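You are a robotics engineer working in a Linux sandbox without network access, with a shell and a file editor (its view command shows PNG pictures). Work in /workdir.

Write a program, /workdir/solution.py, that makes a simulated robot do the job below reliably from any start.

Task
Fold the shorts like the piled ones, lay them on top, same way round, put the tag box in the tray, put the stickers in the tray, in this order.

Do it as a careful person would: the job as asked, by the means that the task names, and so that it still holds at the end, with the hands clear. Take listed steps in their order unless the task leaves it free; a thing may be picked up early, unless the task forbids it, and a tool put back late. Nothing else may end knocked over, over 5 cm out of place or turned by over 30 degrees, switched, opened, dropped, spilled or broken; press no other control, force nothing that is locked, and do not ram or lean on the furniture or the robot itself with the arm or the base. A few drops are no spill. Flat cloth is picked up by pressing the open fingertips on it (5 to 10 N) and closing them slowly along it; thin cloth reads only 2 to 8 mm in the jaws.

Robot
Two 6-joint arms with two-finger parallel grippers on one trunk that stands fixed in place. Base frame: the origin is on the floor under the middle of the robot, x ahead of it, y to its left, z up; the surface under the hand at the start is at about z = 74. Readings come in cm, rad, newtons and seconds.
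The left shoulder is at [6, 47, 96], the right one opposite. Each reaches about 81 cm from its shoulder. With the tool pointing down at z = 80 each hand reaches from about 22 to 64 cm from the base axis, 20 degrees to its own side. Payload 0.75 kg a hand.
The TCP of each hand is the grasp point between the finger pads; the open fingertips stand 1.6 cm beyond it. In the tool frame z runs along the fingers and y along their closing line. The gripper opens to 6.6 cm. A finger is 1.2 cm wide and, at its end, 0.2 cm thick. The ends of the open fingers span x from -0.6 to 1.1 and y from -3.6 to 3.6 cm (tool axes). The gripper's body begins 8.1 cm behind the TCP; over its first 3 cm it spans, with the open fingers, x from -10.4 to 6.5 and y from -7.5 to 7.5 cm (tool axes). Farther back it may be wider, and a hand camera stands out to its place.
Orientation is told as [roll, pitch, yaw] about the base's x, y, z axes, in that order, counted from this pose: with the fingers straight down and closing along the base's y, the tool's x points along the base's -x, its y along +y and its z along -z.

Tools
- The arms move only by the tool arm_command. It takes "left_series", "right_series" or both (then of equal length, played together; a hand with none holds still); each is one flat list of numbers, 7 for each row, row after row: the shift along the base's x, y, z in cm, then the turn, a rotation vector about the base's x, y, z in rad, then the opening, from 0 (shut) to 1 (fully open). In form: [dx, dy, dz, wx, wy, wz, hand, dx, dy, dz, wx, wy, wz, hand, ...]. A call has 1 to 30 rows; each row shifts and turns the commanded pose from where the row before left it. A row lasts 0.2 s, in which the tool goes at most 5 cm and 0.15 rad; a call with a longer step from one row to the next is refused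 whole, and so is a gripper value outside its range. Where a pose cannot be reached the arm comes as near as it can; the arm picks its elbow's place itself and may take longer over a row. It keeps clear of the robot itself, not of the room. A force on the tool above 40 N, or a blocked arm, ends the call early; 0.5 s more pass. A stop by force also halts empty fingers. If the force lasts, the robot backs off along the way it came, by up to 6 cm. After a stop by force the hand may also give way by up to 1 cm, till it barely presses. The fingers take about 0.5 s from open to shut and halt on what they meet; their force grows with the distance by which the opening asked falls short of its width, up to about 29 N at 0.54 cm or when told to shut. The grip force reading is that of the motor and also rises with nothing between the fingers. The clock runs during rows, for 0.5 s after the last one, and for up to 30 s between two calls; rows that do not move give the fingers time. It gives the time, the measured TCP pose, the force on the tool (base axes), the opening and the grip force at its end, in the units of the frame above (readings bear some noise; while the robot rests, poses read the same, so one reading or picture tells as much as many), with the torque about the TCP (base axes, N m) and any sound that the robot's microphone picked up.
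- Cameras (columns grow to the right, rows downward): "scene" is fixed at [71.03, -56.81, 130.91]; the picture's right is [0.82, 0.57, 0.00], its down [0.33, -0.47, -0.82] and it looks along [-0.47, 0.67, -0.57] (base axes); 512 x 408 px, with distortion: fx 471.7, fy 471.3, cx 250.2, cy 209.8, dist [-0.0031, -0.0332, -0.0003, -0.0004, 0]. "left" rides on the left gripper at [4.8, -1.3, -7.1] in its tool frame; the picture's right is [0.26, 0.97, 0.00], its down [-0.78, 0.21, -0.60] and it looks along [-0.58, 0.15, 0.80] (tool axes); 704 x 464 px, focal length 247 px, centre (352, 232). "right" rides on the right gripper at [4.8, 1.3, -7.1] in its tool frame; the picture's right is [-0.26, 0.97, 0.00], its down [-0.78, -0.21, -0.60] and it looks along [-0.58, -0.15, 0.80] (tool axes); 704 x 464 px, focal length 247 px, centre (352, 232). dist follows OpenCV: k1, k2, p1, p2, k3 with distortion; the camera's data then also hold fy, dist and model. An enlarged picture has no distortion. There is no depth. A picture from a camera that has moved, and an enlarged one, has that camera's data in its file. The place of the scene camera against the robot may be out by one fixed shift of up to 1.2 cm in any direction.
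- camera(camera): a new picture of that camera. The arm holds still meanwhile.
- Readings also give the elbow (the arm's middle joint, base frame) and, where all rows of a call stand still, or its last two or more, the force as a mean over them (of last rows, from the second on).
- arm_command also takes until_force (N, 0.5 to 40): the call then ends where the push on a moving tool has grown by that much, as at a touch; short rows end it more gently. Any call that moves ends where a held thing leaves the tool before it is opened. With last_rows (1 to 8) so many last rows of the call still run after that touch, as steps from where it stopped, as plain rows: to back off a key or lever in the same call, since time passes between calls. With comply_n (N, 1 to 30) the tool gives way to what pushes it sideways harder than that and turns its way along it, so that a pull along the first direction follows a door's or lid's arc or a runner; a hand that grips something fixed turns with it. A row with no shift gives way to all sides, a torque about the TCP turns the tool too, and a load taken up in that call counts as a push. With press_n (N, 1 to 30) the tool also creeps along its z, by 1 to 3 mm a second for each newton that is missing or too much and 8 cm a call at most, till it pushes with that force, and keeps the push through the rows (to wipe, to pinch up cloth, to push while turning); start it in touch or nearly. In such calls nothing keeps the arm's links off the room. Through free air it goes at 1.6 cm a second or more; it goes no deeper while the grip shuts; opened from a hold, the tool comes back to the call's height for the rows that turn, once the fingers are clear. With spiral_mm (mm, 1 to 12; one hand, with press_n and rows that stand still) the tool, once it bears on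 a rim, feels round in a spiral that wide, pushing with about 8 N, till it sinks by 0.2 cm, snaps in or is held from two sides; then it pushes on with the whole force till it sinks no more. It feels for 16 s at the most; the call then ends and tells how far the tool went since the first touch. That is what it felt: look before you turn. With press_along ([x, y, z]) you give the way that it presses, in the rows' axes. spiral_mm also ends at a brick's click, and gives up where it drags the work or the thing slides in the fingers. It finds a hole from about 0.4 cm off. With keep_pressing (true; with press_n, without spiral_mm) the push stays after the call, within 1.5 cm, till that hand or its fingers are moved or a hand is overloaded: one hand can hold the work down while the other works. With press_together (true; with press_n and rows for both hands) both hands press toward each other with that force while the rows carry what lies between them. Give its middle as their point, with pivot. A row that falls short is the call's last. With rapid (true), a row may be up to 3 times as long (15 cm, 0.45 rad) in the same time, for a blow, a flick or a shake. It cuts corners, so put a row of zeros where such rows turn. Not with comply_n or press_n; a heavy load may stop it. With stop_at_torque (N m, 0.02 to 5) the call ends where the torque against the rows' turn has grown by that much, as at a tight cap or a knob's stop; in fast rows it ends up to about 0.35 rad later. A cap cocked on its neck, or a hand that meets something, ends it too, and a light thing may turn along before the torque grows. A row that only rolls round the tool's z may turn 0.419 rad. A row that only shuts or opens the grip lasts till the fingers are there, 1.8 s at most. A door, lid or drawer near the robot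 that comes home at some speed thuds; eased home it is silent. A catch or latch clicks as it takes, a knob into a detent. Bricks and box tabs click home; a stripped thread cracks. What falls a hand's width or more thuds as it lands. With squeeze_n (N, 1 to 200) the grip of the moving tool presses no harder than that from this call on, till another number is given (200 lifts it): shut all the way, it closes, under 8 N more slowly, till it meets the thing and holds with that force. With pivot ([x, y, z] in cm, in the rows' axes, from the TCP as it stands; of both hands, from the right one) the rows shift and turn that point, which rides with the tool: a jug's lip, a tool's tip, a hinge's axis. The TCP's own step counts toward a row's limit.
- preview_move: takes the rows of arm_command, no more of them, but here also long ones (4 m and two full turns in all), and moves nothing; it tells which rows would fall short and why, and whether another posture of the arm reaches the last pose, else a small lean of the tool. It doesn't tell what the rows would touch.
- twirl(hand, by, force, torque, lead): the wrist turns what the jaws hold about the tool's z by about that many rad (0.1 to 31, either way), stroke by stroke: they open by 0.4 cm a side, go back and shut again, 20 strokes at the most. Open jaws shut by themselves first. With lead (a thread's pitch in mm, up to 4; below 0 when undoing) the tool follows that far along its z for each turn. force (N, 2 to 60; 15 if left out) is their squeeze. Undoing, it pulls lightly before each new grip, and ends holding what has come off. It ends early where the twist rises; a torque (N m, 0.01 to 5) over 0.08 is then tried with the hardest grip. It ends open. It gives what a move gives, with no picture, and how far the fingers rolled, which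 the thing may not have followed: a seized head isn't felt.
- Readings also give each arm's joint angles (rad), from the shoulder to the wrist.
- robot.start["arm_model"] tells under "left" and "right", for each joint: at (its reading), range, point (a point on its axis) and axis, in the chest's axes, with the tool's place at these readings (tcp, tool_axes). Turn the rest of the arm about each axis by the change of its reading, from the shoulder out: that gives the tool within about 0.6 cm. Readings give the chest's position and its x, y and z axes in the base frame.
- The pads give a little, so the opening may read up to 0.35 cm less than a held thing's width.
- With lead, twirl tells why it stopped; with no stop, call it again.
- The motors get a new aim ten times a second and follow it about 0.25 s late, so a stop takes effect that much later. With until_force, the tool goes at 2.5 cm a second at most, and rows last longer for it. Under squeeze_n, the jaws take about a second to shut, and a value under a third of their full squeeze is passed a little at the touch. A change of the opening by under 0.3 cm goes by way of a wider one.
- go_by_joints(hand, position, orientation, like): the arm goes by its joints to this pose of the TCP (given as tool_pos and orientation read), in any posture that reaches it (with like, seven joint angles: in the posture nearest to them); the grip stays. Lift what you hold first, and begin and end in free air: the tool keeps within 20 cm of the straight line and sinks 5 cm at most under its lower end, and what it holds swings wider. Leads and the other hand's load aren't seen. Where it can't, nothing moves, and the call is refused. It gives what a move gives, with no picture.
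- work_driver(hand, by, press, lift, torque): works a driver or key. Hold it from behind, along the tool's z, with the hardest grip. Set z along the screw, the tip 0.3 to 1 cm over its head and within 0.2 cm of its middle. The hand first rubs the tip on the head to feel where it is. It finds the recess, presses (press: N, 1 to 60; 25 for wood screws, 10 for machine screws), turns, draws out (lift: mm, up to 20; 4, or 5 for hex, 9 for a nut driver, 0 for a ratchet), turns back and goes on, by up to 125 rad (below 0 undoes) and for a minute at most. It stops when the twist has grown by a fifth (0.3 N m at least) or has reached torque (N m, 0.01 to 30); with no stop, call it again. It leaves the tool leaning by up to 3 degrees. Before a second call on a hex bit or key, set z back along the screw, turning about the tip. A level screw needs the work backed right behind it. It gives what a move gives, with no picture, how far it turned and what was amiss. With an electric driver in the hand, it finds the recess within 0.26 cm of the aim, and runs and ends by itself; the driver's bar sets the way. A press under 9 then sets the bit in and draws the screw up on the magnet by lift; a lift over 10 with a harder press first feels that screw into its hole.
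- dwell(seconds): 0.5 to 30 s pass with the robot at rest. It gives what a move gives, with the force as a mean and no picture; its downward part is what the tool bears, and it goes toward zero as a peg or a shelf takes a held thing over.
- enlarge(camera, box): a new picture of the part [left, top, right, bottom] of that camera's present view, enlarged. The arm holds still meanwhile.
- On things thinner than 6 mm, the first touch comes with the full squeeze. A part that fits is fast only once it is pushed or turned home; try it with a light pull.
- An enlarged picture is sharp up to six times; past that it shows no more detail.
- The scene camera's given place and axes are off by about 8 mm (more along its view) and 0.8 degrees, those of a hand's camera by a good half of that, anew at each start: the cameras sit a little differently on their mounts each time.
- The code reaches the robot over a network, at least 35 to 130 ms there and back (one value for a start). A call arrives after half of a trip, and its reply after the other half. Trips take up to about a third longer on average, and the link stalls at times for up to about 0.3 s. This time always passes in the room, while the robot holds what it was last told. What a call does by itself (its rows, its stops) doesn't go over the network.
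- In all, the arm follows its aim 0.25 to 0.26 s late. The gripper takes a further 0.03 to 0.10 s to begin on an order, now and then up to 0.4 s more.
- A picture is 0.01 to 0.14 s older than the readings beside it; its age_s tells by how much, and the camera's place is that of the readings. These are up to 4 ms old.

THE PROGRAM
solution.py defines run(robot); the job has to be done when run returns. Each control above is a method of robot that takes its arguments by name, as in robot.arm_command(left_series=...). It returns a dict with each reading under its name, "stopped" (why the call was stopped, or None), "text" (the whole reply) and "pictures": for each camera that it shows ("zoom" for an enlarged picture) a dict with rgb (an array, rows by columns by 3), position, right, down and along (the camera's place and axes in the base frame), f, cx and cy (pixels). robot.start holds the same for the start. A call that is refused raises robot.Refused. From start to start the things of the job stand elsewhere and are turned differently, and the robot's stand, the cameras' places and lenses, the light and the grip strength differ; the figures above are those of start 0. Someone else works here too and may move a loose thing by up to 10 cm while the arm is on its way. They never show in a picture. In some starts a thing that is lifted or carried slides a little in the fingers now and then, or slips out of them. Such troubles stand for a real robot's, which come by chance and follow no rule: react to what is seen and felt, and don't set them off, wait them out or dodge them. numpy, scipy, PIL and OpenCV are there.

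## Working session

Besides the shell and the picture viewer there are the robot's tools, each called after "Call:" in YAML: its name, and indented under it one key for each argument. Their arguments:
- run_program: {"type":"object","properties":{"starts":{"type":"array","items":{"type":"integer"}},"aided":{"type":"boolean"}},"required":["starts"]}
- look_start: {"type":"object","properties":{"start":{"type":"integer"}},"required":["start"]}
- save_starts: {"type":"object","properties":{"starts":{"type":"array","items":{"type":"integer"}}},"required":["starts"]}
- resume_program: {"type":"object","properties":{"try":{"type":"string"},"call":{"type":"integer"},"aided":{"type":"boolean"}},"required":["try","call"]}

Start 0 reads:
time_s: 0.0
left_tool_pos: [31.23, 16.57, 105.27]
left_orientation: [0.012, 0.009, -0.004]
left_contact_force: [0.7, -0.4, 1.0]
left_moment: [0.03, -0.01, 0.0]
left_gripper_width: 6.6
left_grasp_force: 0.1
left_joint angles: [0.88, 0.131, 0.0, 1.431, 0.0, 1.595, 0.874]
left_elbow: [12.31, 39.39, 125.01]
right_tool_pos: [33.76, -9.9, 99.42]
right_orientation: [-0.014, 0.01, 0.005]
right_contact_force: [0.0, 0.2, 0.9]
right_moment: [0.04, -0.04, 0.02]
right_gripper_width: 6.6
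right_grasp_force: 0.1
right_joint angles: [0.929, 0.384, 0.0, 1.26, 0.0, 1.515, 0.922]
right_elbow: [16.01, -33.59, 121.61]
chest position: [0.01, 0.01, 96.0]
chest axes: [[1.0, 0.0, 0.0], [0.0, 1.0, 0.0], [0.0, 0.0, 1.0]]
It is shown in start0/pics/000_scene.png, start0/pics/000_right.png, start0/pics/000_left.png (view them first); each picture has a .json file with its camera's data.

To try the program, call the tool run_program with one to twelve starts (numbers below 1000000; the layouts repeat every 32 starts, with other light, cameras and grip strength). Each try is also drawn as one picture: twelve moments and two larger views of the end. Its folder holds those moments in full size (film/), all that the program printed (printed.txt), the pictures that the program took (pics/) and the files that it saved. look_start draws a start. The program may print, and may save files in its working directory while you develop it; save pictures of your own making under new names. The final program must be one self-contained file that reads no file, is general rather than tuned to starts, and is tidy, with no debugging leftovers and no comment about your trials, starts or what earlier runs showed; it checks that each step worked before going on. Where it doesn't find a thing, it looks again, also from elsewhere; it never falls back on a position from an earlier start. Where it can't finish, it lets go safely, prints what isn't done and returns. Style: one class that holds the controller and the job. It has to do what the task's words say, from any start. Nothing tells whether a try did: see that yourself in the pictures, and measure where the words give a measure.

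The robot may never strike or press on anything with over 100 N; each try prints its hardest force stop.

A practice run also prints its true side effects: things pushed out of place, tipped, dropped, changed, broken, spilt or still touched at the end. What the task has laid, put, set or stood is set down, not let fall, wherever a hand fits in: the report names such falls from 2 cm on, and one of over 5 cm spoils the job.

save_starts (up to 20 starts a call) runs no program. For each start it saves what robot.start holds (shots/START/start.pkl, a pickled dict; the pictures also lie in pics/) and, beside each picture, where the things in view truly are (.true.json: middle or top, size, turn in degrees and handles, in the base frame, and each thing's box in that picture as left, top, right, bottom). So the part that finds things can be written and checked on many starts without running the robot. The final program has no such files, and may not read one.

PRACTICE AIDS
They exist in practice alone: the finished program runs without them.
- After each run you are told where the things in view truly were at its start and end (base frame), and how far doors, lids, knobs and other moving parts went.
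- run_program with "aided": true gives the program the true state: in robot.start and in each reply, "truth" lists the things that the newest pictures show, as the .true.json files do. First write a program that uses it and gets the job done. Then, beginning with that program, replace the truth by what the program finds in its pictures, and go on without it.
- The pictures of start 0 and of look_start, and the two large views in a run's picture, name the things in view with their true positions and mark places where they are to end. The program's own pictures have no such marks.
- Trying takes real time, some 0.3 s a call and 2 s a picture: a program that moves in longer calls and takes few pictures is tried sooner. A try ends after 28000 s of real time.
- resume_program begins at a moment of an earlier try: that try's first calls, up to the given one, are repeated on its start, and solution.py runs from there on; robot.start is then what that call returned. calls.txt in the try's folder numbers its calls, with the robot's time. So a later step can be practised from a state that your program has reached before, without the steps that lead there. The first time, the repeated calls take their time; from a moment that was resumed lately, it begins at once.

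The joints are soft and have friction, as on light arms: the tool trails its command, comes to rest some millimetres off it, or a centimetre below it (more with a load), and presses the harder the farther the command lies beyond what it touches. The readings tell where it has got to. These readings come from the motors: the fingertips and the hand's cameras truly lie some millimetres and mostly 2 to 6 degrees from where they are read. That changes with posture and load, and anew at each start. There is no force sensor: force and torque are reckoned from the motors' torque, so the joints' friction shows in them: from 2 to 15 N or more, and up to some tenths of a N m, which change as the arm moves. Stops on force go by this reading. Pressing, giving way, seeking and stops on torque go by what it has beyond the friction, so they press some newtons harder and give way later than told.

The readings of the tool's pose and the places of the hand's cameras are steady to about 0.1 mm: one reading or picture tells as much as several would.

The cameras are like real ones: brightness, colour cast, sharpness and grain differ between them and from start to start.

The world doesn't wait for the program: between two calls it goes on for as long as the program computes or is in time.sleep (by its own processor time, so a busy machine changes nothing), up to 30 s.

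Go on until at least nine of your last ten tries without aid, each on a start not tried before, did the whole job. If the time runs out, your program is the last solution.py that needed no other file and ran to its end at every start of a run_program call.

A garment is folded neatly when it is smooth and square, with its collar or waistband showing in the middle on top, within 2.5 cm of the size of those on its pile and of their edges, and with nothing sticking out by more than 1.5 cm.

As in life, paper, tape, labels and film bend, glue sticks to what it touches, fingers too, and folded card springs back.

```bash
cd /workdir; ls -laR . | head -50; cat start0/pics/*.json; nproc; free -g; python3 -c "import cv2, numpy, scipy; print(cv2.__version__, numpy.__version__, scipy.__version__)"
```

```text
.:
total 16
drwxr-xr-x  4 agent agent 4096 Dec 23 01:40 .
drwxr-xr-x 22 root  root  4096 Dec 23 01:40 ..
drwxr-xr-x  2 agent agent 4096 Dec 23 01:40 pics
drwxr-xr-x  3 agent agent 4096 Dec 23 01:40 start0

./pics:
total 8
drwxr-xr-x 2 agent agent 4096 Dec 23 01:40 .
drwxr-xr-x 4 agent agent 4096 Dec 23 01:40 ..

./start0:
total 12
drwxr-xr-x 3 agent agent 4096 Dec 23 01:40 .
drwxr-xr-x 4 agent agent 4096 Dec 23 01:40 ..
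drwxr-xr-x 2 agent agent 4096 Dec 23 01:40 pics

./start0/pics:
total 1128
drwxr-xr-x 2 agent agent   4096 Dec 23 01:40 .
drwxr-xr-x 3 agent agent   4096 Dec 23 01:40 ..
-rw-r--r-- 1 agent agent    196 Jan  1  1970 000_left.json
-rw-r--r-- 1 agent agent 467634 Jan  1  1970 000_left.png
-rw-r--r-- 1 agent agent    197 Jan  1  1970 000_right.json
-rw-r--r-- 1 agent agent 393713 Jan  1  1970 000_right.png
-rw-r--r-- 1 agent agent    275 Jan  1  1970 000_scene.json
-rw-r--r-- 1 agent agent 263868 Jan  1  1970 000_scene.png
{"position": [26.46, 15.19, 112.39], "right": [-0.2518, 0.9677, 0.0144], "down": [0.7818, 0.1947, 0.5923], "along": [0.5703, 0.1604, -0.8056], "f": 247.2, "cx": 352.0, "cy": 232.0, "age_s": 0.023}{"position": [29.01, -8.54, 106.57], "right": [0.2511, 0.9679, -0.0153], "down": [0.7828, -0.1938, 0.5913], "along": [0.5693, -0.1604, -0.8063], "f": 247.2, "cx": 352.0, "cy": 232.0, "age_s": 0.02}{"position": [71.03, -56.81, 130.91], "right": [0.819, 0.5738, 0.0], "down": [0.3268, -0.4664, -0.822], "along": [-0.4716, 0.6732, -0.5695], "f": 471.7, "cx": 250.2, "cy": 209.8, "fy": 471.3, "dist": [-0.0031, -0.0332, -0.0003, -0.0004, 0], "model": "radial", "age_s": 0.044}2
               total        used        free      shared  buff/cache   available
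Mem:               3           0           3           0           0           3
Swap:              0           0           0
4.12.0 2.3.5 1.16.1
```

View /workdir/start0/pics/000_scene.png

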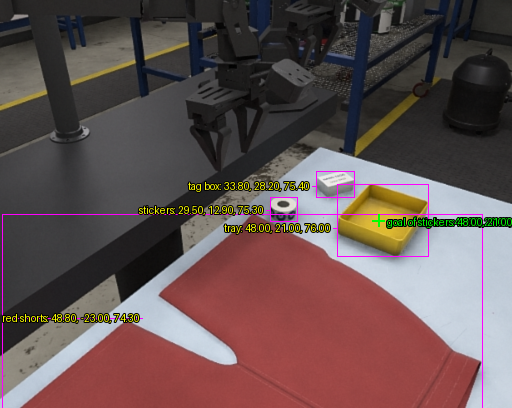

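View /workdir/start0/pics/000_left.png

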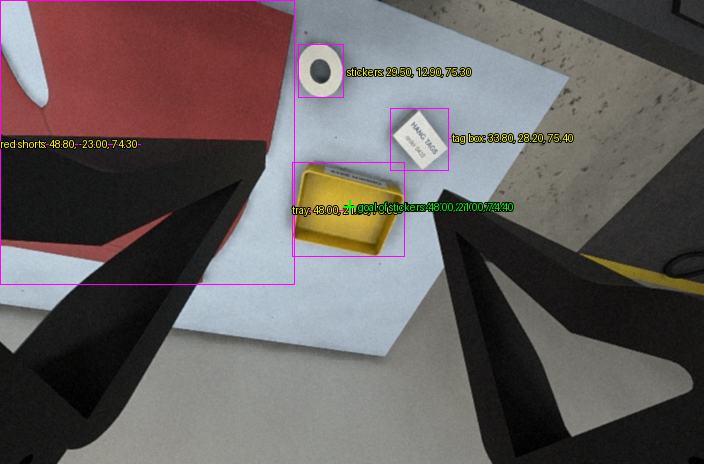

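View /workdir/start0/pics/000_right.png

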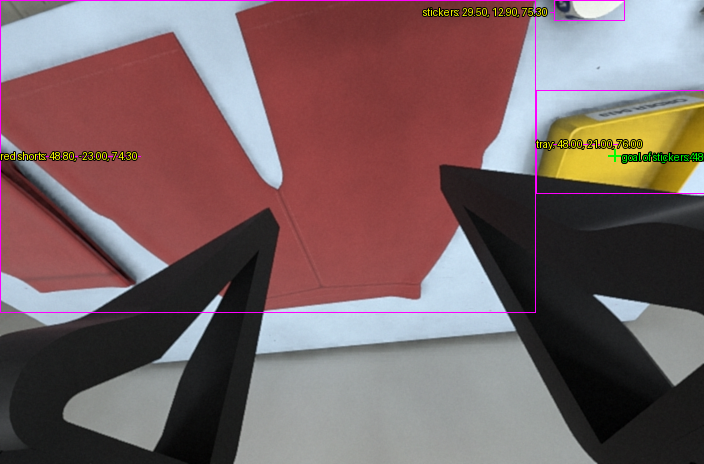

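Call:
save_starts:
  starts: [0,1,2,3,4,5,6,7,8,9,10,11,12,13,14,15,16,17,18,19]

```text
shots/0: start.pkl, pics/000_scene.true.json, pics/000_right.true.json, pics/000_left.true.json
shots/1: start.pkl, pics/000_scene.true.json, pics/000_right.true.json, pics/000_left.true.json
shots/2: start.pkl, pics/000_scene.true.json, pics/000_right.true.json, pics/000_left.true.json
shots/3: start.pkl, pics/000_scene.true.json, pics/000_right.true.json, pics/000_left.true.json
shots/4: start.pkl, pics/000_scene.true.json, pics/000_right.true.json, pics/000_left.true.json
shots/5: start.pkl, pics/000_scene.true.json, pics/000_right.true.json, pics/000_left.true.json
shots/6: start.pkl, pics/000_scene.true.json, pics/000_right.true.json, pics/000_left.true.json
shots/7: start.pkl, pics/000_scene.true.json, pics/000_right.true.json, pics/000_left.true.json
shots/8: start.pkl, pics/000_scene.true.json, pics/000_right.true.json, pics/000_left.true.json
shots/9: start.pkl, pics/000_scene.true.json, pics/000_right.true.json, pics/000_left.true.json
shots/10: start.pkl, pics/000_scene.true.json, pics/000_right.true.json, pics/000_left.true.json
shots/11: start.pkl, pics/000_scene.true.json, pics/000_right.true.json, pics/000_left.true.json
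shots/12: start.pkl, pics/000_scene.true.json, pics/000_right.true.json, pics/000_left.true.json
shots/13: start.pkl, pics/000_scene.true.json, pics/000_right.true.json, pics/000_left.true.json
shots/14: start.pkl, pics/000_scene.true.json, pics/000_right.true.json, pics/000_left.true.json
shots/15: start.pkl, pics/000_scene.true.json, pics/000_right.true.json, pics/000_left.true.json
shots/16: start.pkl, pics/000_scene.true.json, pics/000_right.true.json, pics/000_left.true.json
shots/17: start.pkl, pics/000_scene.true.json, pics/000_right.true.json, pics/000_left.true.json
shots/18: start.pkl, pics/000_scene.true.json, pics/000_right.true.json, pics/000_left.true.json
shots/19: start.pkl, pics/000_scene.true.json, pics/000_right.true.json, pics/000_left.true.json
```

Call:
look_start:
  start: 1

```text
time_s: 0.0
left_tool_pos: [33.62, 10.69, 103.35]
left_orientation: [0.016, 0.01, -0.004]
left_contact_force: [0.5, -0.1, 0.8]
left_moment: [-0.05, 0.02, 0.01]
left_gripper_width: 6.61
left_grasp_force: 0.1
left_joint angles: [0.922, 0.356, 0.0, 1.173, 0.0, 1.632, 0.916]
left_elbow: [15.71, 34.22, 122.0]
right_tool_pos: [32.88, -12.76, 104.96]
right_orientation: [-0.011, 0.01, 0.003]
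right_contact_force: [0.2, -0.5, -1.4]
right_moment: [-0.01, -0.02, 0.03]
right_gripper_width: 6.61
right_grasp_force: 0.0
right_joint angles: [0.904, 0.276, 0.0, 1.239, 0.002, 1.642, 0.901]
right_elbow: [14.6, -36.08, 123.31]
chest position: [-0.01, 0.0, 96.0]
chest axes: [[1.0, 0.0, 0.0], [0.0, 1.0, 0.0], [0.0, 0.0, 1.0]]
pictures: runs/002_start1/pics/000_scene.png, runs/002_start1/pics/000_right.png, runs/002_start1/pics/000_left.png
```

Call:
save_starts:
  starts: [20,21,22,23,24,25,26,27,28,29,30,31]

```text
shots/20: start.pkl, pics/000_scene.true.json, pics/000_right.true.json, pics/000_left.true.json
shots/21: start.pkl, pics/000_scene.true.json, pics/000_right.true.json, pics/000_left.true.json
shots/22: start.pkl, pics/000_scene.true.json, pics/000_right.true.json, pics/000_left.true.json
shots/23: start.pkl, pics/000_scene.true.json, pics/000_right.true.json, pics/000_left.true.json
shots/24: start.pkl, pics/000_scene.true.json, pics/000_right.true.json, pics/000_left.true.json
shots/25: start.pkl, pics/000_scene.true.json, pics/000_right.true.json, pics/000_left.true.json
shots/26: start.pkl, pics/000_scene.true.json, pics/000_right.true.json, pics/000_left.true.json
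shots/27: start.pkl, pics/000_scene.true.json, pics/000_right.true.json, pics/000_left.true.json
shots/28: start.pkl, pics/000_scene.true.json, pics/000_right.true.json, pics/000_left.true.json
shots/29: start.pkl, pics/000_scene.true.json, pics/000_right.true.json, pics/000_left.true.json
shots/30: start.pkl, pics/000_scene.true.json, pics/000_right.true.json, pics/000_left.true.json
shots/31: start.pkl, pics/000_scene.true.json, pics/000_right.true.json, pics/000_left.true.json
```

```bash
cd /workdir; cat shots/0/pics/*.true.json; echo; python3 -c "
import pickle,pprint
d=pickle.load(open('shots/0/start.pkl','rb'))
for k,v in d.items():
    if k=='pictures':
        for c,p in v.items(): print(c,{a:(b if a!='rgb' else b.shape) for a,b in p.items()})
    else: print(k,repr(v))
"
```

```text
{"time_s": 0.0, "things": [{"name": "red shorts", "centre": [48.8, -23.0, 74.3], "corners": [[72.9, -3.5, 75.1], [25.0, 8.7, 74.6], [25.0, -54.7, 74.6], [73.0, -42.8, 74.7]], "top_z": 75.8, "own_corners": [[25.0, 8.7, 74.6], [25.0, -54.7, 74.6], [73.0, -42.8, 74.7], [72.9, -3.5, 75.1]], "lies_open": 1.0, "neck": [73.0, -23.0, 74.2], "box": [0, 0, 294, 284]}, {"name": "tag box", "centre": [33.8, 28.2, 75.4], "size": [7.0, 4.5, 2.8], "yaw": 61.0, "tilt": 0, "foot_top_z": [74.0, 76.8], "box": [390, 108, 448, 170]}, {"name": "order tray", "top": [48.0, 21.0, 74.4], "size": [15.4, 12.4], "yaw": -90.0}, {"name": "stickers", "centre": [29.5, 12.9, 75.3], "size": [5.4, 5.4, 2.6], "yaw": 176.0, "tilt": 0, "foot_top_z": [74.0, 76.6], "box": [298, 44, 343, 97]}, {"name": "tray", "centre": [48.0, 21.0, 76.0], "size": [16.0, 13.0, 4.0], "yaw": -90.0, "tilt": 0, "foot_top_z": [74.0, 78.0], "box": [292, 162, 404, 256]}]}{"time_s": 0.0, "things": [{"name": "red shorts", "centre": [48.8, -23.0, 74.3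], "corners": [[72.9, -3.5, 75.1], [25.0, 8.7, 74.6], [25.0, -54.7, 74.6], [73.0, -42.8, 74.7]], "top_z": 75.8, "own_corners": [[25.0, 8.7, 74.6], [25.0, -54.7, 74.6], [73.0, -42.8, 74.7], [72.9, -3.5, 75.1]], "lies_open": 1.0, "neck": [73.0, -23.0, 74.2], "box": [0, 0, 535, 312]}, {"name": "tag box", "centre": [33.8, 28.2, 75.4], "size": [7.0, 4.5, 2.8], "yaw": 61.0, "tilt": 0, "foot_top_z": [74.0, 76.8]}, {"name": "order tray", "top": [48.0, 21.0, 74.4], "size": [15.4, 12.4], "yaw": -90.0}, {"name": "stickers", "centre": [29.5, 12.9, 75.3], "size": [5.4, 5.4, 2.6], "yaw": 176.0, "tilt": 0, "foot_top_z": [74.0, 76.6], "box": [554, 0, 624, 20]}, {"name": "tray", "centre": [48.0, 21.0, 76.0], "size": [16.0, 13.0, 4.0], "yaw": -90.0, "tilt": 0, "foot_top_z": [74.0, 78.0], "box": [536, 90, 704, 193]}]}{"time_s": 0.0, "things": [{"name": "red shorts", "centre": [48.8, -23.0, 74.3], "corners": [[72.9, -3.5, 75.1], [25.0, 8.7, 74.6], [25.0, -54.7, 74.6], [73.0, -42.8, 74.7]], "top_z": 75.8, "own_corners": [[25.0, 8.7, 74.6], [25.0, -54.7, 74.6], [73.0, -42.8, 74.7], [72.9, -3.5, 75.1]], "lies_open": 1.0, "neck": [73.0, -23.0, 74.2], "box": [2, 214, 482, 421]}, {"name": "tag box", "centre": [33.8, 28.2, 75.4], "size": [7.0, 4.5, 2.8], "yaw": 61.0, "tilt": 0, "foot_top_z": [74.0, 76.8], "box": [316, 171, 354, 197]}, {"name": "order tray", "top": [48.0, 21.0, 74.4], "size": [15.4, 12.4], "yaw": -90.0}, {"name": "stickers", "centre": [29.5, 12.9, 75.3], "size": [5.4, 5.4, 2.6], "yaw": 176.0, "tilt": 0, "foot_top_z": [74.0, 76.6], "box": [270, 197, 297, 221]}, {"name": "tray", "centre": [48.0, 21.0, 76.0], "size": [16.0, 13.0, 4.0], "yaw": -90.0, "tilt": 0, "foot_top_z": [74.0, 78.0], "box": [337, 184, 428, 256]}]}
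stopped None
text 'time_s: 0.0\nleft_tool_pos: [31.23, 16.57, 105.27]\nleft_orientation: [0.012, 0.009, -0.004]\nleft_contact_force: [0.7, -0.4, 1.0]\nleft_moment: [0.03, -0.01, 0.0]\nleft_gripper_width: 6.6\nleft_grasp_force: 0.1\nleft_joint angles: [0.88, 0.131, 0.0, 1.431, 0.0, 1.595, 0.874]\nleft_elbow: [12.31, 39.39, 125.01]\nright_tool_pos: [33.76, -9.9, 99.42]\nright_orientation: [-0.014, 0.01, 0.005]\nright_contact_force: [0.0, 0.2, 0.9]\nright_moment: [0.04, -0.04, 0.02]\nright_gripper_width: 6.6\nright_grasp_force: 0.1\nright_joint angles: [0.929, 0.384, 0.0, 1.26, 0.0, 1.515, 0.922]\nright_elbow: [16.01, -33.59, 121.61]\nchest position: [0.01, 0.01, 96.0]\nchest axes: [[1.0, 0.0, 0.0], [0.0, 1.0, 0.0], [0.0, 0.0, 1.0]]'
time_s 0.0
left_tool_pos [31.23, 16.57, 105.27]
left_orientation [0.012, 0.009, -0.004]
left_contact_force [0.7, -0.4, 1.0]
left_moment [0.03, -0.01, 0.0]
left_gripper_width 6.6
left_grasp_force 0.1
left_joint angles [0.88, 0.131, 0.0, 1.431, 0.0, 1.595, 0.874]
left_elbow [12.31, 39.39, 125.01]
right_tool_pos [33.76, -9.9, 99.42]
right_orientation [-0.014, 0.01, 0.005]
right_contact_force [0.0, 0.2, 0.9]
right_moment [0.04, -0.04, 0.02]
right_gripper_width 6.6
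right_grasp_force 0.1
right_joint angles [0.929, 0.384, 0.0, 1.26, 0.0, 1.515, 0.922]
right_elbow [16.01, -33.59, 121.61]
chest position [0.01, 0.01, 96.0]
chest axes [[1.0, 0.0, 0.0], [0.0, 1.0, 0.0], [0.0, 0.0, 1.0]]
scene {'position': array([ 71.03, -56.81, 130.91]), 'right': array([0.819 , 0.5738, 0.    ]), 'down': array([ 0.3268, -0.4664, -0.822 ]), 'along': array([-0.4716,  0.6732, -0.5695]), 'f': 471.7, 'cx': 250.2, 'cy': 209.8, 'fy': 471.3, 'dist': array([-0.0031, -0.0332, -0.0003, -0.0004,  0.    ]), 'model': 'radial', 'age_s': 0.044, 'rgb': (408, 512, 3)}
right {'position': array([ 29.01,  -8.54, 106.57]), 'right': array([ 0.2511,  0.9679, -0.0153]), 'down': array([ 0.7828, -0.1938,  0.5913]), 'along': array([ 0.5693, -0.1604, -0.8063]), 'f': 247.2, 'cx': 352.0, 'cy': 232.0, 'age_s': 0.02, 'rgb': (464, 704, 3)}
left {'position': array([ 26.46,  15.19, 112.39]), 'right': array([-0.2518,  0.9677,  0.0144]), 'down': array([0.7818, 0.1947, 0.5923]), 'along': array([ 0.5703,  0.1604, -0.8056]), 'f': 247.2, 'cx': 352.0, 'cy': 232.0, 'age_s': 0.023, 'rgb': (464, 704, 3)}
arm_model {'left': {'at': [0.87912, 0.13142, 0.0, 1.43047, -0.00017, 1.59558, 0.87441], 'range': [[-3.05433, 3.05433], [-1.81514, 1.22173], [0.0, 0.0], [0.03491, 3.10669], [-3.05433, 3.05433], [-1.8326, 2.19911], [-3.05433, 3.05433]], 'point': [[6.0, 47.0, -4.8], [6.0, 47.0, 0.0], [6.0, 47.0, 0.0], [12.27, 39.43, 28.96], [25.03, 24.02, 29.14], [31.41, 16.32, 29.23], [31.3, 16.45, 18.76]], 'axis': [[0.0, 0.0, -1.0], [0.7702, 0.6379, 0.0], [0.0, 0.0, 0.0], [0.7702, 0.6379, 0.0], [-0.6378, 0.7701, -0.0089], [0.7702, 0.6379, 0.0002], [0.0099, -0.0124, 0.9999]], 'slides': [False, False, False, False, False, False, False], 'tcp': [31.22, 16.57, 9.26], 'tool_axes': [[-1.0, 0.0038, 0.0092], [0.0039, 0.9999, 0.0123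], [-0.0092, 0.0124, -0.9999]]}, 'right': {'at': [0.92817, 0.38397, 0.0, 1.25995, 0.00087, 1.51529, 0.92241], 'range': [[-3.05433, 3.05433], [-1.81514, 1.22173], [0.0, 0.0], [0.03491, 3.10669], [-3.05433, 3.05433], [-1.8326, 2.19911], [-3.05433, 3.05433]], 'point': [[6.0, -47.0, -4.81], [6.0, -47.0, 0.0], [6.0, -47.0, 0.0], [16.04, -33.58, 25.59], [28.0, -17.61, 24.12], [33.97, -9.63, 23.39], [33.85, -9.77, 12.92]], 'axis': [[0.0, 0.0, 1.0], [-0.8006, 0.5992, 0.0], [0.0, 0.0, 0.0], [-0.8006, 0.5992, 0.0], [0.5976, 0.7984, -0.0731], [-0.8005, 0.5993, 0.0009], [-0.0113, -0.0137, -0.9998]], 'slides': [False, False, False, False, False, False, False], 'tcp': [33.75, -9.9, 3.42], 'tool_axes': [[-0.9999, -0.005, 0.0106], [-0.0051, 0.9999, -0.0136], [-0.0105, -0.0137, -0.9999]]}}
```

```bash
cd /workdir; mkdir -p view; cat > mont.py <<'E'
import pickle,cv2,numpy as np,json
for g in range(4):
    rows=[]
    for s in range(g*8,g*8+8):
        d=pickle.load(open(f'shots/{s}/start.pkl','rb'))
        ims=[cv2.resize(d['pictures'][c]['rgb'],(330 if c!='scene' else 272,217),interpolation=cv2.INTER_AREA) for c in ('scene','right','left')]
        r=np.ascontiguousarray(np.hstack(ims)); cv2.putText(r,str(s),(5,20),0,0.7,(255,255,0),2)
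        rows.append(r)
    im=np.hstack([np.vstack(rows[:4]),np.vstack(rows[4:])])
    cv2.imwrite(f'view/m{g}.png',im[...,::-1])
for s in range(32):
    T={}
    for c in ('scene','right','left'):
        for t in json.load(open(f'shots/{s}/pics/000_{c}.true.json'))['things']: T[t['name']]=t
    d=pickle.load(open(f'shots/{s}/start.pkl','rb'))
    print(s,d['pictures']['scene']['position'],d['chest position'],d['arm_model']['left']['point'][1])
    for n,t in T.items():
        if n=='order tray': continue
        print('   ',n,*[f"{t[k]}" for k in t if k in('centre','top','size','yaw','own_corners','neck')])
E
python3 mont.py
```

```text
0 [ 71.03 -56.81 130.91] [0.01, 0.01, 96.0] [6.0, 47.0, 0.0]
    red shorts [48.8, -23.0, 74.3] [[25.0, 8.7, 74.6], [25.0, -54.7, 74.6], [73.0, -42.8, 74.7], [72.9, -3.5, 75.1]] [73.0, -23.0, 74.2]
    tag box [33.8, 28.2, 75.4] [7.0, 4.5, 2.8] 61.0
    stickers [29.5, 12.9, 75.3] [5.4, 5.4, 2.6] 176.0
    tray [48.0, 21.0, 76.0] [16.0, 13.0, 4.0] -90.0
1 [ 83.29 -43.59 143.92] [-0.01, 0.0, 96.0] [6.0, 47.0, 0.0]
    red shorts [53.8, -28.0, 74.3] [[30.0, 3.7, 74.6], [30.0, -59.7, 74.6], [78.0, -47.8, 74.7], [77.9, -8.5, 75.1]] [78.0, -28.0, 74.2]
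    tag box [31.6, 14.6, 75.4] [7.0, 4.5, 2.8] 27.0
    stickers [40.9, 11.5, 75.3] [5.4, 5.4, 2.6] 91.0
    tray [53.0, 16.0, 76.0] [16.0, 13.0, 4.0] -90.0
2 [ 84.92  43.28 146.18] [0.01, -0.0, 95.99] [6.0, 47.0, 0.0]
    red shorts [53.8, -18.0, 74.3] [[30.0, 13.7, 74.6], [30.0, -49.7, 74.6], [78.0, -37.8, 74.7], [77.9, 1.5, 75.1]] [78.0, -18.0, 74.2]
    tag box [37.5, 40.2, 75.4] [7.0, 4.5, 2.8] -27.0
    stickers [34.8, 24.2, 75.3] [5.4, 5.4, 2.6] 170.0
    tray [53.0, 26.0, 76.0] [16.0, 13.0, 4.0] -90.0
3 [ 66.71 -45.99 150.58] [0.01, -0.02, 96.02] [6.0, 47.0, 0.0]
    red shorts [48.8, -23.0, 74.3] [[25.0, 8.7, 74.6], [25.0, -54.7, 74.6], [73.0, -42.8, 74.7], [72.9, -3.5, 75.1]] [73.0, -23.0, 74.2]
    tag box [27.0, 23.7, 75.4] [7.0, 4.5, 2.8] -5.0
    stickers [26.7, 16.0, 75.3] [5.4, 5.4, 2.6] -93.0
    tray [48.0, 21.0, 76.0] [16.0, 13.0, 4.0] -90.0
4 [-21.26  40.56 140.97] [-0.0, -0.0, 95.99] [6.0, 47.0, 0.0]
    red shorts [48.8, -23.0, 74.3] [[25.0, 8.7, 74.6], [25.0, -54.7, 74.6], [73.0, -42.8, 74.7], [72.9, -3.5, 75.1]] [73.0, -23.0, 74.2]
    tag box [35.8, 30.0, 75.4] [7.0, 4.5, 2.8] 65.0
    stickers [33.1, 20.3, 75.3] [5.4, 5.4, 2.6] -77.0
    tray [48.0, 21.0, 76.0] [16.0, 13.0, 4.0] -90.0
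5 [ 51.31  63.09 143.91] [-0.0, 0.01, 95.99] [6.0, 47.0, 0.0]
    red shorts [48.8, -23.0, 74.3] [[25.0, 8.7, 74.6], [25.0, -54.7, 74.6], [73.0, -42.8, 74.7], [72.9, -3.5, 75.1]] [73.0, -23.0, 74.2]
    tag box [28.6, 15.2, 75.4] [7.0, 4.5, 2.8] -117.0
    stickers [33.8, 27.6, 75.3] [5.4, 5.4, 2.6] -163.0
    tray [48.0, 21.0, 76.0] [16.0, 13.0, 4.0] -90.0
6 [ 79.31  44.71 138.01] [0.02, -0.01, 96.01] [6.0, 47.0, 0.0]
    red shorts [48.8, -28.0, 74.3] [[25.0, 3.7, 74.6], [25.0, -59.7, 74.6], [73.0, -47.8, 74.7], [72.9, -8.5, 75.1]] [73.0, -28.0, 74.2]
    tag box [28.0, 17.7, 75.4] [7.0, 4.5, 2.8] -173.0
    stickers [27.2, 8.2, 75.3] [5.4, 5.4, 2.6] 4.0
    tray [48.0, 16.0, 76.0] [16.0, 13.0, 4.0] -90.0
7 [ 51.43  63.3  144.8 ] [0.0, -0.01, 95.99] [6.0, 47.0, 0.0]
    red shorts [48.8, -23.0, 74.3] [[25.0, 8.7, 74.6], [25.0, -54.7, 74.6], [73.0, -42.8, 74.7], [72.9, -3.5, 75.1]] [73.0, -23.0, 74.2]
    tag box [32.1, 35.7, 75.4] [7.0, 4.5, 2.8] -62.0
    stickers [34.9, 18.6, 75.3] [5.4, 5.4, 2.6] 98.0
    tray [48.0, 21.0, 76.0] [16.0, 13.0, 4.0] -90.0
8 [ 71.5   50.26 132.59] [0.01, -0.01, 96.0] [6.0, 47.0, 0.0]
    red shorts [43.8, -33.0, 74.3] [[20.0, -1.3, 74.6], [20.0, -64.7, 74.6], [68.0, -52.8, 74.7], [67.9, -13.5, 75.1]] [68.0, -33.0, 74.2]
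    tag box [28.0, 23.1, 75.4] [7.0, 4.5, 2.8] 15.0
    stickers [24.3, 9.8, 75.3] [5.4, 5.4, 2.6] -157.0
    tray [43.0, 11.0, 76.0] [16.0, 13.0, 4.0] -90.0
9 [ 76.5   55.84 140.2 ] [0.0, 0.01, 96.0] [6.0, 47.0, 0.0]
    red shorts [48.8, -18.0, 74.3] [[25.0, 13.7, 74.6], [25.0, -49.7, 74.6], [73.0, -37.8, 74.7], [72.9, 1.5, 75.1]] [73.0, -18.0, 74.2]
    tag box [35.6, 18.3, 75.4] [7.0, 4.5, 2.8] -152.0
    stickers [25.6, 19.9, 75.3] [5.4, 5.4, 2.6] -118.0
    tray [48.0, 26.0, 76.0] [16.0, 13.0, 4.0] -90.0
10 [ 42.21 -73.37 131.3 ] [-0.0, -0.01, 96.0] [6.0, 47.0, 0.0]
    red shorts [48.8, -33.0, 74.3] [[25.0, -1.3, 74.6], [25.0, -64.7, 74.6], [73.0, -52.8, 74.7], [72.9, -13.5, 75.1]] [73.0, -33.0, 74.2]
    tag box [39.6, 23.3, 75.4] [7.0, 4.5, 2.8] 172.0
    stickers [35.1, 5.8, 75.3] [5.4, 5.4, 2.6] 36.0
    tray [48.0, 11.0, 76.0] [16.0, 13.0, 4.0] -90.0
11 [ 71.88 -33.92 149.63] [-0.01, -0.01, 96.0] [6.0, 47.0, 0.0]
    red shorts [48.8, -23.0, 74.3] [[25.0, 8.7, 74.6], [25.0, -54.7, 74.6], [73.0, -42.8, 74.7], [72.9, -3.5, 75.1]] [73.0, -23.0, 74.2]
    tag box [35.8, 35.1, 75.4] [7.0, 4.5, 2.8] 178.0
    stickers [32.1, 22.2, 75.3] [5.4, 5.4, 2.6] -131.0
    tray [48.0, 21.0, 76.0] [16.0, 13.0, 4.0] -90.0
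12 [ 62.89  61.61 135.37] [-0.01, 0.0, 96.01] [6.0, 47.0, 0.0]
    red shorts [48.8, -33.0, 74.3] [[25.0, -1.3, 74.6], [25.0, -64.7, 74.6], [73.0, -52.8, 74.7], [72.9, -13.5, 75.1]] [73.0, -33.0, 74.2]
    tag box [37.1, 26.2, 75.4] [7.0, 4.5, 2.8] 78.0
    stickers [30.8, 8.0, 75.3] [5.4, 5.4, 2.6] -66.0
    tray [48.0, 11.0, 76.0] [16.0, 13.0, 4.0] -90.0
13 [ 63.86  30.43 159.97] [0.01, -0.0, 95.99] [6.0, 47.0, 0.0]
    red shorts [48.8, -28.0, 74.3] [[25.0, 3.7, 74.6], [25.0, -59.7, 74.6], [73.0, -47.8, 74.7], [72.9, -8.5, 75.1]] [73.0, -28.0, 74.2]
    tag box [25.2, 8.7, 75.4] [7.0, 4.5, 2.8] 3.0
    stickers [34.9, 13.4, 75.3] [5.4, 5.4, 2.6] 163.0
    tray [48.0, 16.0, 76.0] [16.0, 13.0, 4.0] -90.0
14 [ 65.63  44.45 148.05] [0.0, 0.01, 96.01] [6.0, 47.0, 0.0]
    red shorts [48.8, -38.0, 74.3] [[25.0, -6.3, 74.6], [25.0, -69.7, 74.6], [73.0, -57.8, 74.7], [72.9, -18.5, 75.1]] [73.0, -38.0, 74.2]
    tag box [33.0, 21.7, 75.4] [7.0, 4.5, 2.8] 142.0
    stickers [34.6, -0.9, 75.3] [5.4, 5.4, 2.6] 122.0
    tray [48.0, 6.0, 76.0] [16.0, 13.0, 4.0] -90.0
15 [ 67.17  23.7  155.32] [0.01, -0.0, 96.0] [6.0, 47.0, 0.0]
    red shorts [48.8, -38.0, 74.3] [[25.0, -6.3, 74.6], [25.0, -69.7, 74.6], [73.0, -57.8, 74.7], [72.9, -18.5, 75.1]] [73.0, -38.0, 74.2]
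    tag box [33.7, 9.7, 75.4] [7.0, 4.5, 2.8] 105.0
    stickers [32.0, -1.5, 75.3] [5.4, 5.4, 2.6] 155.0
    tray [48.0, 6.0, 76.0] [16.0, 13.0, 4.0] -90.0
16 [ 61.89  30.75 156.9 ] [0.01, -0.01, 95.98] [6.0, 47.0, 0.0]
    red shorts [43.8, -33.0, 74.3] [[20.0, -1.3, 74.6], [20.0, -64.7, 74.6], [68.0, -52.8, 74.7], [67.9, -13.5, 75.1]] [68.0, -33.0, 74.2]
    tag box [38.2, 24.6, 75.4] [7.0, 4.5, 2.8] -177.0
    stickers [23.7, 16.9, 75.3] [5.4, 5.4, 2.6] 84.0
    tray [43.0, 11.0, 76.0] [16.0, 13.0, 4.0] -90.0
17 [ 78.25 -56.43 133.62] [0.01, -0.02, 95.99] [6.0, 47.0, 0.0]
    red shorts [48.8, -33.0, 74.3] [[25.0, -1.3, 74.6], [25.0, -64.7, 74.6], [73.0, -52.8, 74.7], [72.9, -13.5, 75.1]] [73.0, -33.0, 74.2]
    tag box [32.5, 17.0, 75.4] [7.0, 4.5, 2.8] -133.0
    stickers [35.4, 4.8, 75.3] [5.4, 5.4, 2.6] 6.0
    tray [48.0, 11.0, 76.0] [16.0, 13.0, 4.0] -90.0
18 [ 80.75  11.77 157.07] [0.01, 0.0, 96.0] [6.0, 47.0, 0.0]
    red shorts [48.8, -28.0, 74.3] [[25.0, 3.7, 74.6], [25.0, -59.7, 74.6], [73.0, -47.8, 74.7], [72.9, -8.5, 75.1]] [73.0, -28.0, 74.2]
    tag box [34.5, 8.0, 75.4] [7.0, 4.5, 2.8] -19.0
    stickers [44.7, 31.4, 75.3] [5.4, 5.4, 2.6] -64.0
    tray [48.0, 16.0, 76.0] [16.0, 13.0, 4.0] -90.0
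19 [ 74.64  49.88 145.61] [0.0, -0.01, 96.01] [6.0, 47.0, 0.0]
    red shorts [53.8, -28.0, 74.3] [[30.0, 3.7, 74.6], [30.0, -59.7, 74.6], [78.0, -47.8, 74.7], [77.9, -8.5, 75.1]] [78.0, -28.0, 74.2]
    tag box [41.7, 30.0, 75.4] [7.0, 4.5, 2.8] 110.0
    stickers [39.2, 14.9, 75.3] [5.4, 5.4, 2.6] -32.0
    tray [53.0, 16.0, 76.0] [16.0, 13.0, 4.0] -90.0
20 [ 70.25  33.71 155.58] [0.0, 0.01, 96.01] [6.0, 47.0, 0.0]
    red shorts [48.8, -23.0, 74.3] [[25.0, 8.7, 74.6], [25.0, -54.7, 74.6], [73.0, -42.8, 74.7], [72.9, -3.5, 75.1]] [73.0, -23.0, 74.2]
    tag box [32.9, 35.0, 75.4] [7.0, 4.5, 2.8] -180.0
    stickers [35.0, 15.1, 75.3] [5.4, 5.4, 2.6] -150.0
    tray [48.0, 21.0, 76.0] [16.0, 13.0, 4.0] -90.0
21 [-31.76  34.44 142.1 ] [-0.01, -0.01, 95.98] [6.0, 47.0, 0.0]
    red shorts [48.8, -18.0, 74.3] [[25.0, 13.7, 74.6], [25.0, -49.7, 74.6], [73.0, -37.8, 74.7], [72.9, 1.5, 75.1]] [73.0, -18.0, 74.2]
    tag box [28.6, 39.3, 75.4] [7.0, 4.5, 2.8] -65.0
    stickers [26.4, 25.8, 75.3] [5.4, 5.4, 2.6] -14.0
    tray [48.0, 26.0, 76.0] [16.0, 13.0, 4.0] -90.0
22 [ 71.71 -58.09 131.29] [-0.01, -0.01, 96.01] [6.0, 47.0, 0.0]
    red shorts [43.8, -33.0, 74.3] [[20.0, -1.3, 74.6], [20.0, -64.7, 74.6], [68.0, -52.8, 74.7], [67.9, -13.5, 75.1]] [68.0, -33.0, 74.2]
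    tag box [27.6, 18.5, 75.4] [7.0, 4.5, 2.8] -67.0
    stickers [28.9, 4.6, 75.3] [5.4, 5.4, 2.6] 87.0
    tray [43.0, 11.0, 76.0] [16.0, 13.0, 4.0] -90.0
23 [ 60.04 -42.8  151.78] [-0.01, 0.01, 96.03] [6.0, 47.0, 0.0]
    red shorts [53.8, -18.0, 74.3] [[30.0, 13.7, 74.6], [30.0, -49.7, 74.6], [78.0, -37.8, 74.7], [77.9, 1.5, 75.1]] [78.0, -18.0, 74.2]
    tag box [37.6, 37.5, 75.4] [7.0, 4.5, 2.8] -171.0
    stickers [35.3, 24.2, 75.3] [5.4, 5.4, 2.6] 133.0
    tray [53.0, 26.0, 76.0] [16.0, 13.0, 4.0] -90.0
24 [ 71.8  -39.19 153.93] [0.01, -0.03, 96.0] [6.0, 47.0, 0.0]
    red shorts [48.8, -33.0, 74.3] [[25.0, -1.3, 74.6], [25.0, -64.7, 74.6], [73.0, -52.8, 74.7], [72.9, -13.5, 75.1]] [73.0, -33.0, 74.2]
    tag box [40.0, 27.9, 75.4] [7.0, 4.5, 2.8] -122.0
    stickers [34.1, 1.9, 75.3] [5.4, 5.4, 2.6] -88.0
    tray [48.0, 11.0, 76.0] [16.0, 13.0, 4.0] -90.0
25 [ 52.19  96.16 152.55] [-0.01, 0.01, 95.98] [6.0, 47.0, 0.0]
    red shorts [53.8, -28.0, 74.3] [[30.0, 3.7, 74.6], [30.0, -59.7, 74.6], [78.0, -47.8, 74.7], [77.9, -8.5, 75.1]] [78.0, -28.0, 74.2]
    tag box [38.6, 24.1, 75.4] [7.0, 4.5, 2.8] 49.0
    stickers [38.6, 11.6, 75.3] [5.4, 5.4, 2.6] -79.0
    tray [53.0, 16.0, 76.0] [16.0, 13.0, 4.0] -90.0
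26 [ 44.03  46.92 146.62] [0.0, 0.01, 96.0] [6.0, 47.0, 0.0]
    red shorts [48.8, -38.0, 74.3] [[25.0, -6.3, 74.6], [25.0, -69.7, 74.6], [73.0, -57.8, 74.7], [72.9, -18.5, 75.1]] [73.0, -38.0, 74.2]
    tag box [34.4, 12.5, 75.4] [7.0, 4.5, 2.8] 113.0
    stickers [32.5, 2.0, 75.3] [5.4, 5.4, 2.6] 33.0
    tray [48.0, 6.0, 76.0] [16.0, 13.0, 4.0] -90.0
27 [ 25.05  74.2  132.79] [-0.0, -0.01, 96.01] [6.0, 47.0, 0.0]
    red shorts [53.8, -23.0, 74.3] [[30.0, 8.7, 74.6], [30.0, -54.7, 74.6], [78.0, -42.8, 74.7], [77.9, -3.5, 75.1]] [78.0, -23.0, 74.2]
    tag box [36.9, 28.3, 75.4] [7.0, 4.5, 2.8] -2.0
    stickers [33.1, 15.6, 75.3] [5.4, 5.4, 2.6] 167.0
    tray [53.0, 21.0, 76.0] [16.0, 13.0, 4.0] -90.0
28 [ 66.85 -17.04 156.85] [0.0, 0.01, 96.0] [6.0, 47.0, 0.0]
    red shorts [43.8, -18.0, 74.3] [[20.0, 13.7, 74.6], [20.0, -49.7, 74.6], [68.0, -37.8, 74.7], [67.9, 1.5, 75.0]] [68.0, -18.0, 74.2]
    tag box [23.8, 18.0, 75.4] [7.0, 4.5, 2.8] -86.0
    stickers [27.6, 40.4, 75.3] [5.4, 5.4, 2.6] 147.0
    tray [43.0, 26.0, 76.0] [16.0, 13.0, 4.0] -90.0
29 [ 38.12  89.61 170.02] [0.0, -0.02, 96.02] [6.0, 47.0, 0.0]
    red shorts [53.8, -28.0, 74.3] [[30.0, 3.7, 74.6], [30.0, -59.7, 74.6], [78.0, -47.8, 74.7], [77.9, -8.5, 75.1]] [78.0, -28.0, 74.2]
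    tag box [41.4, 32.0, 75.4] [7.0, 4.5, 2.8] 22.0
    stickers [38.7, 13.0, 75.3] [5.4, 5.4, 2.6] 10.0
    tray [53.0, 16.0, 76.0] [16.0, 13.0, 4.0] -90.0
30 [ -6.39 -57.27 144.28] [0.0, -0.01, 96.0] [6.0, 47.0, 0.0]
    red shorts [48.8, -38.0, 74.3] [[25.0, -6.3, 74.6], [25.0, -69.7, 74.6], [73.0, -57.8, 74.7], [72.9, -18.5, 75.1]] [73.0, -38.0, 74.2]
    tag box [41.7, 21.8, 75.4] [7.0, 4.5, 2.8] 177.0
    stickers [34.7, 0.8, 75.3] [5.4, 5.4, 2.6] 110.0
    tray [48.0, 6.0, 76.0] [16.0, 13.0, 4.0] -90.0
31 [ 58.29  47.6  150.38] [0.0, 0.0, 96.0] [6.0, 47.0, 0.0]
    red shorts [48.8, -28.0, 74.3] [[25.0, 3.7, 74.6], [25.0, -59.7, 74.6], [73.0, -47.8, 74.7], [72.9, -8.5, 75.1]] [73.0, -28.0, 74.2]
    tag box [32.7, 23.2, 75.4] [7.0, 4.5, 2.8] -11.0
    stickers [33.3, 13.8, 75.3] [5.4, 5.4, 2.6] -49.0
    tray [48.0, 16.0, 76.0] [16.0, 13.0, 4.0] -90.0
```

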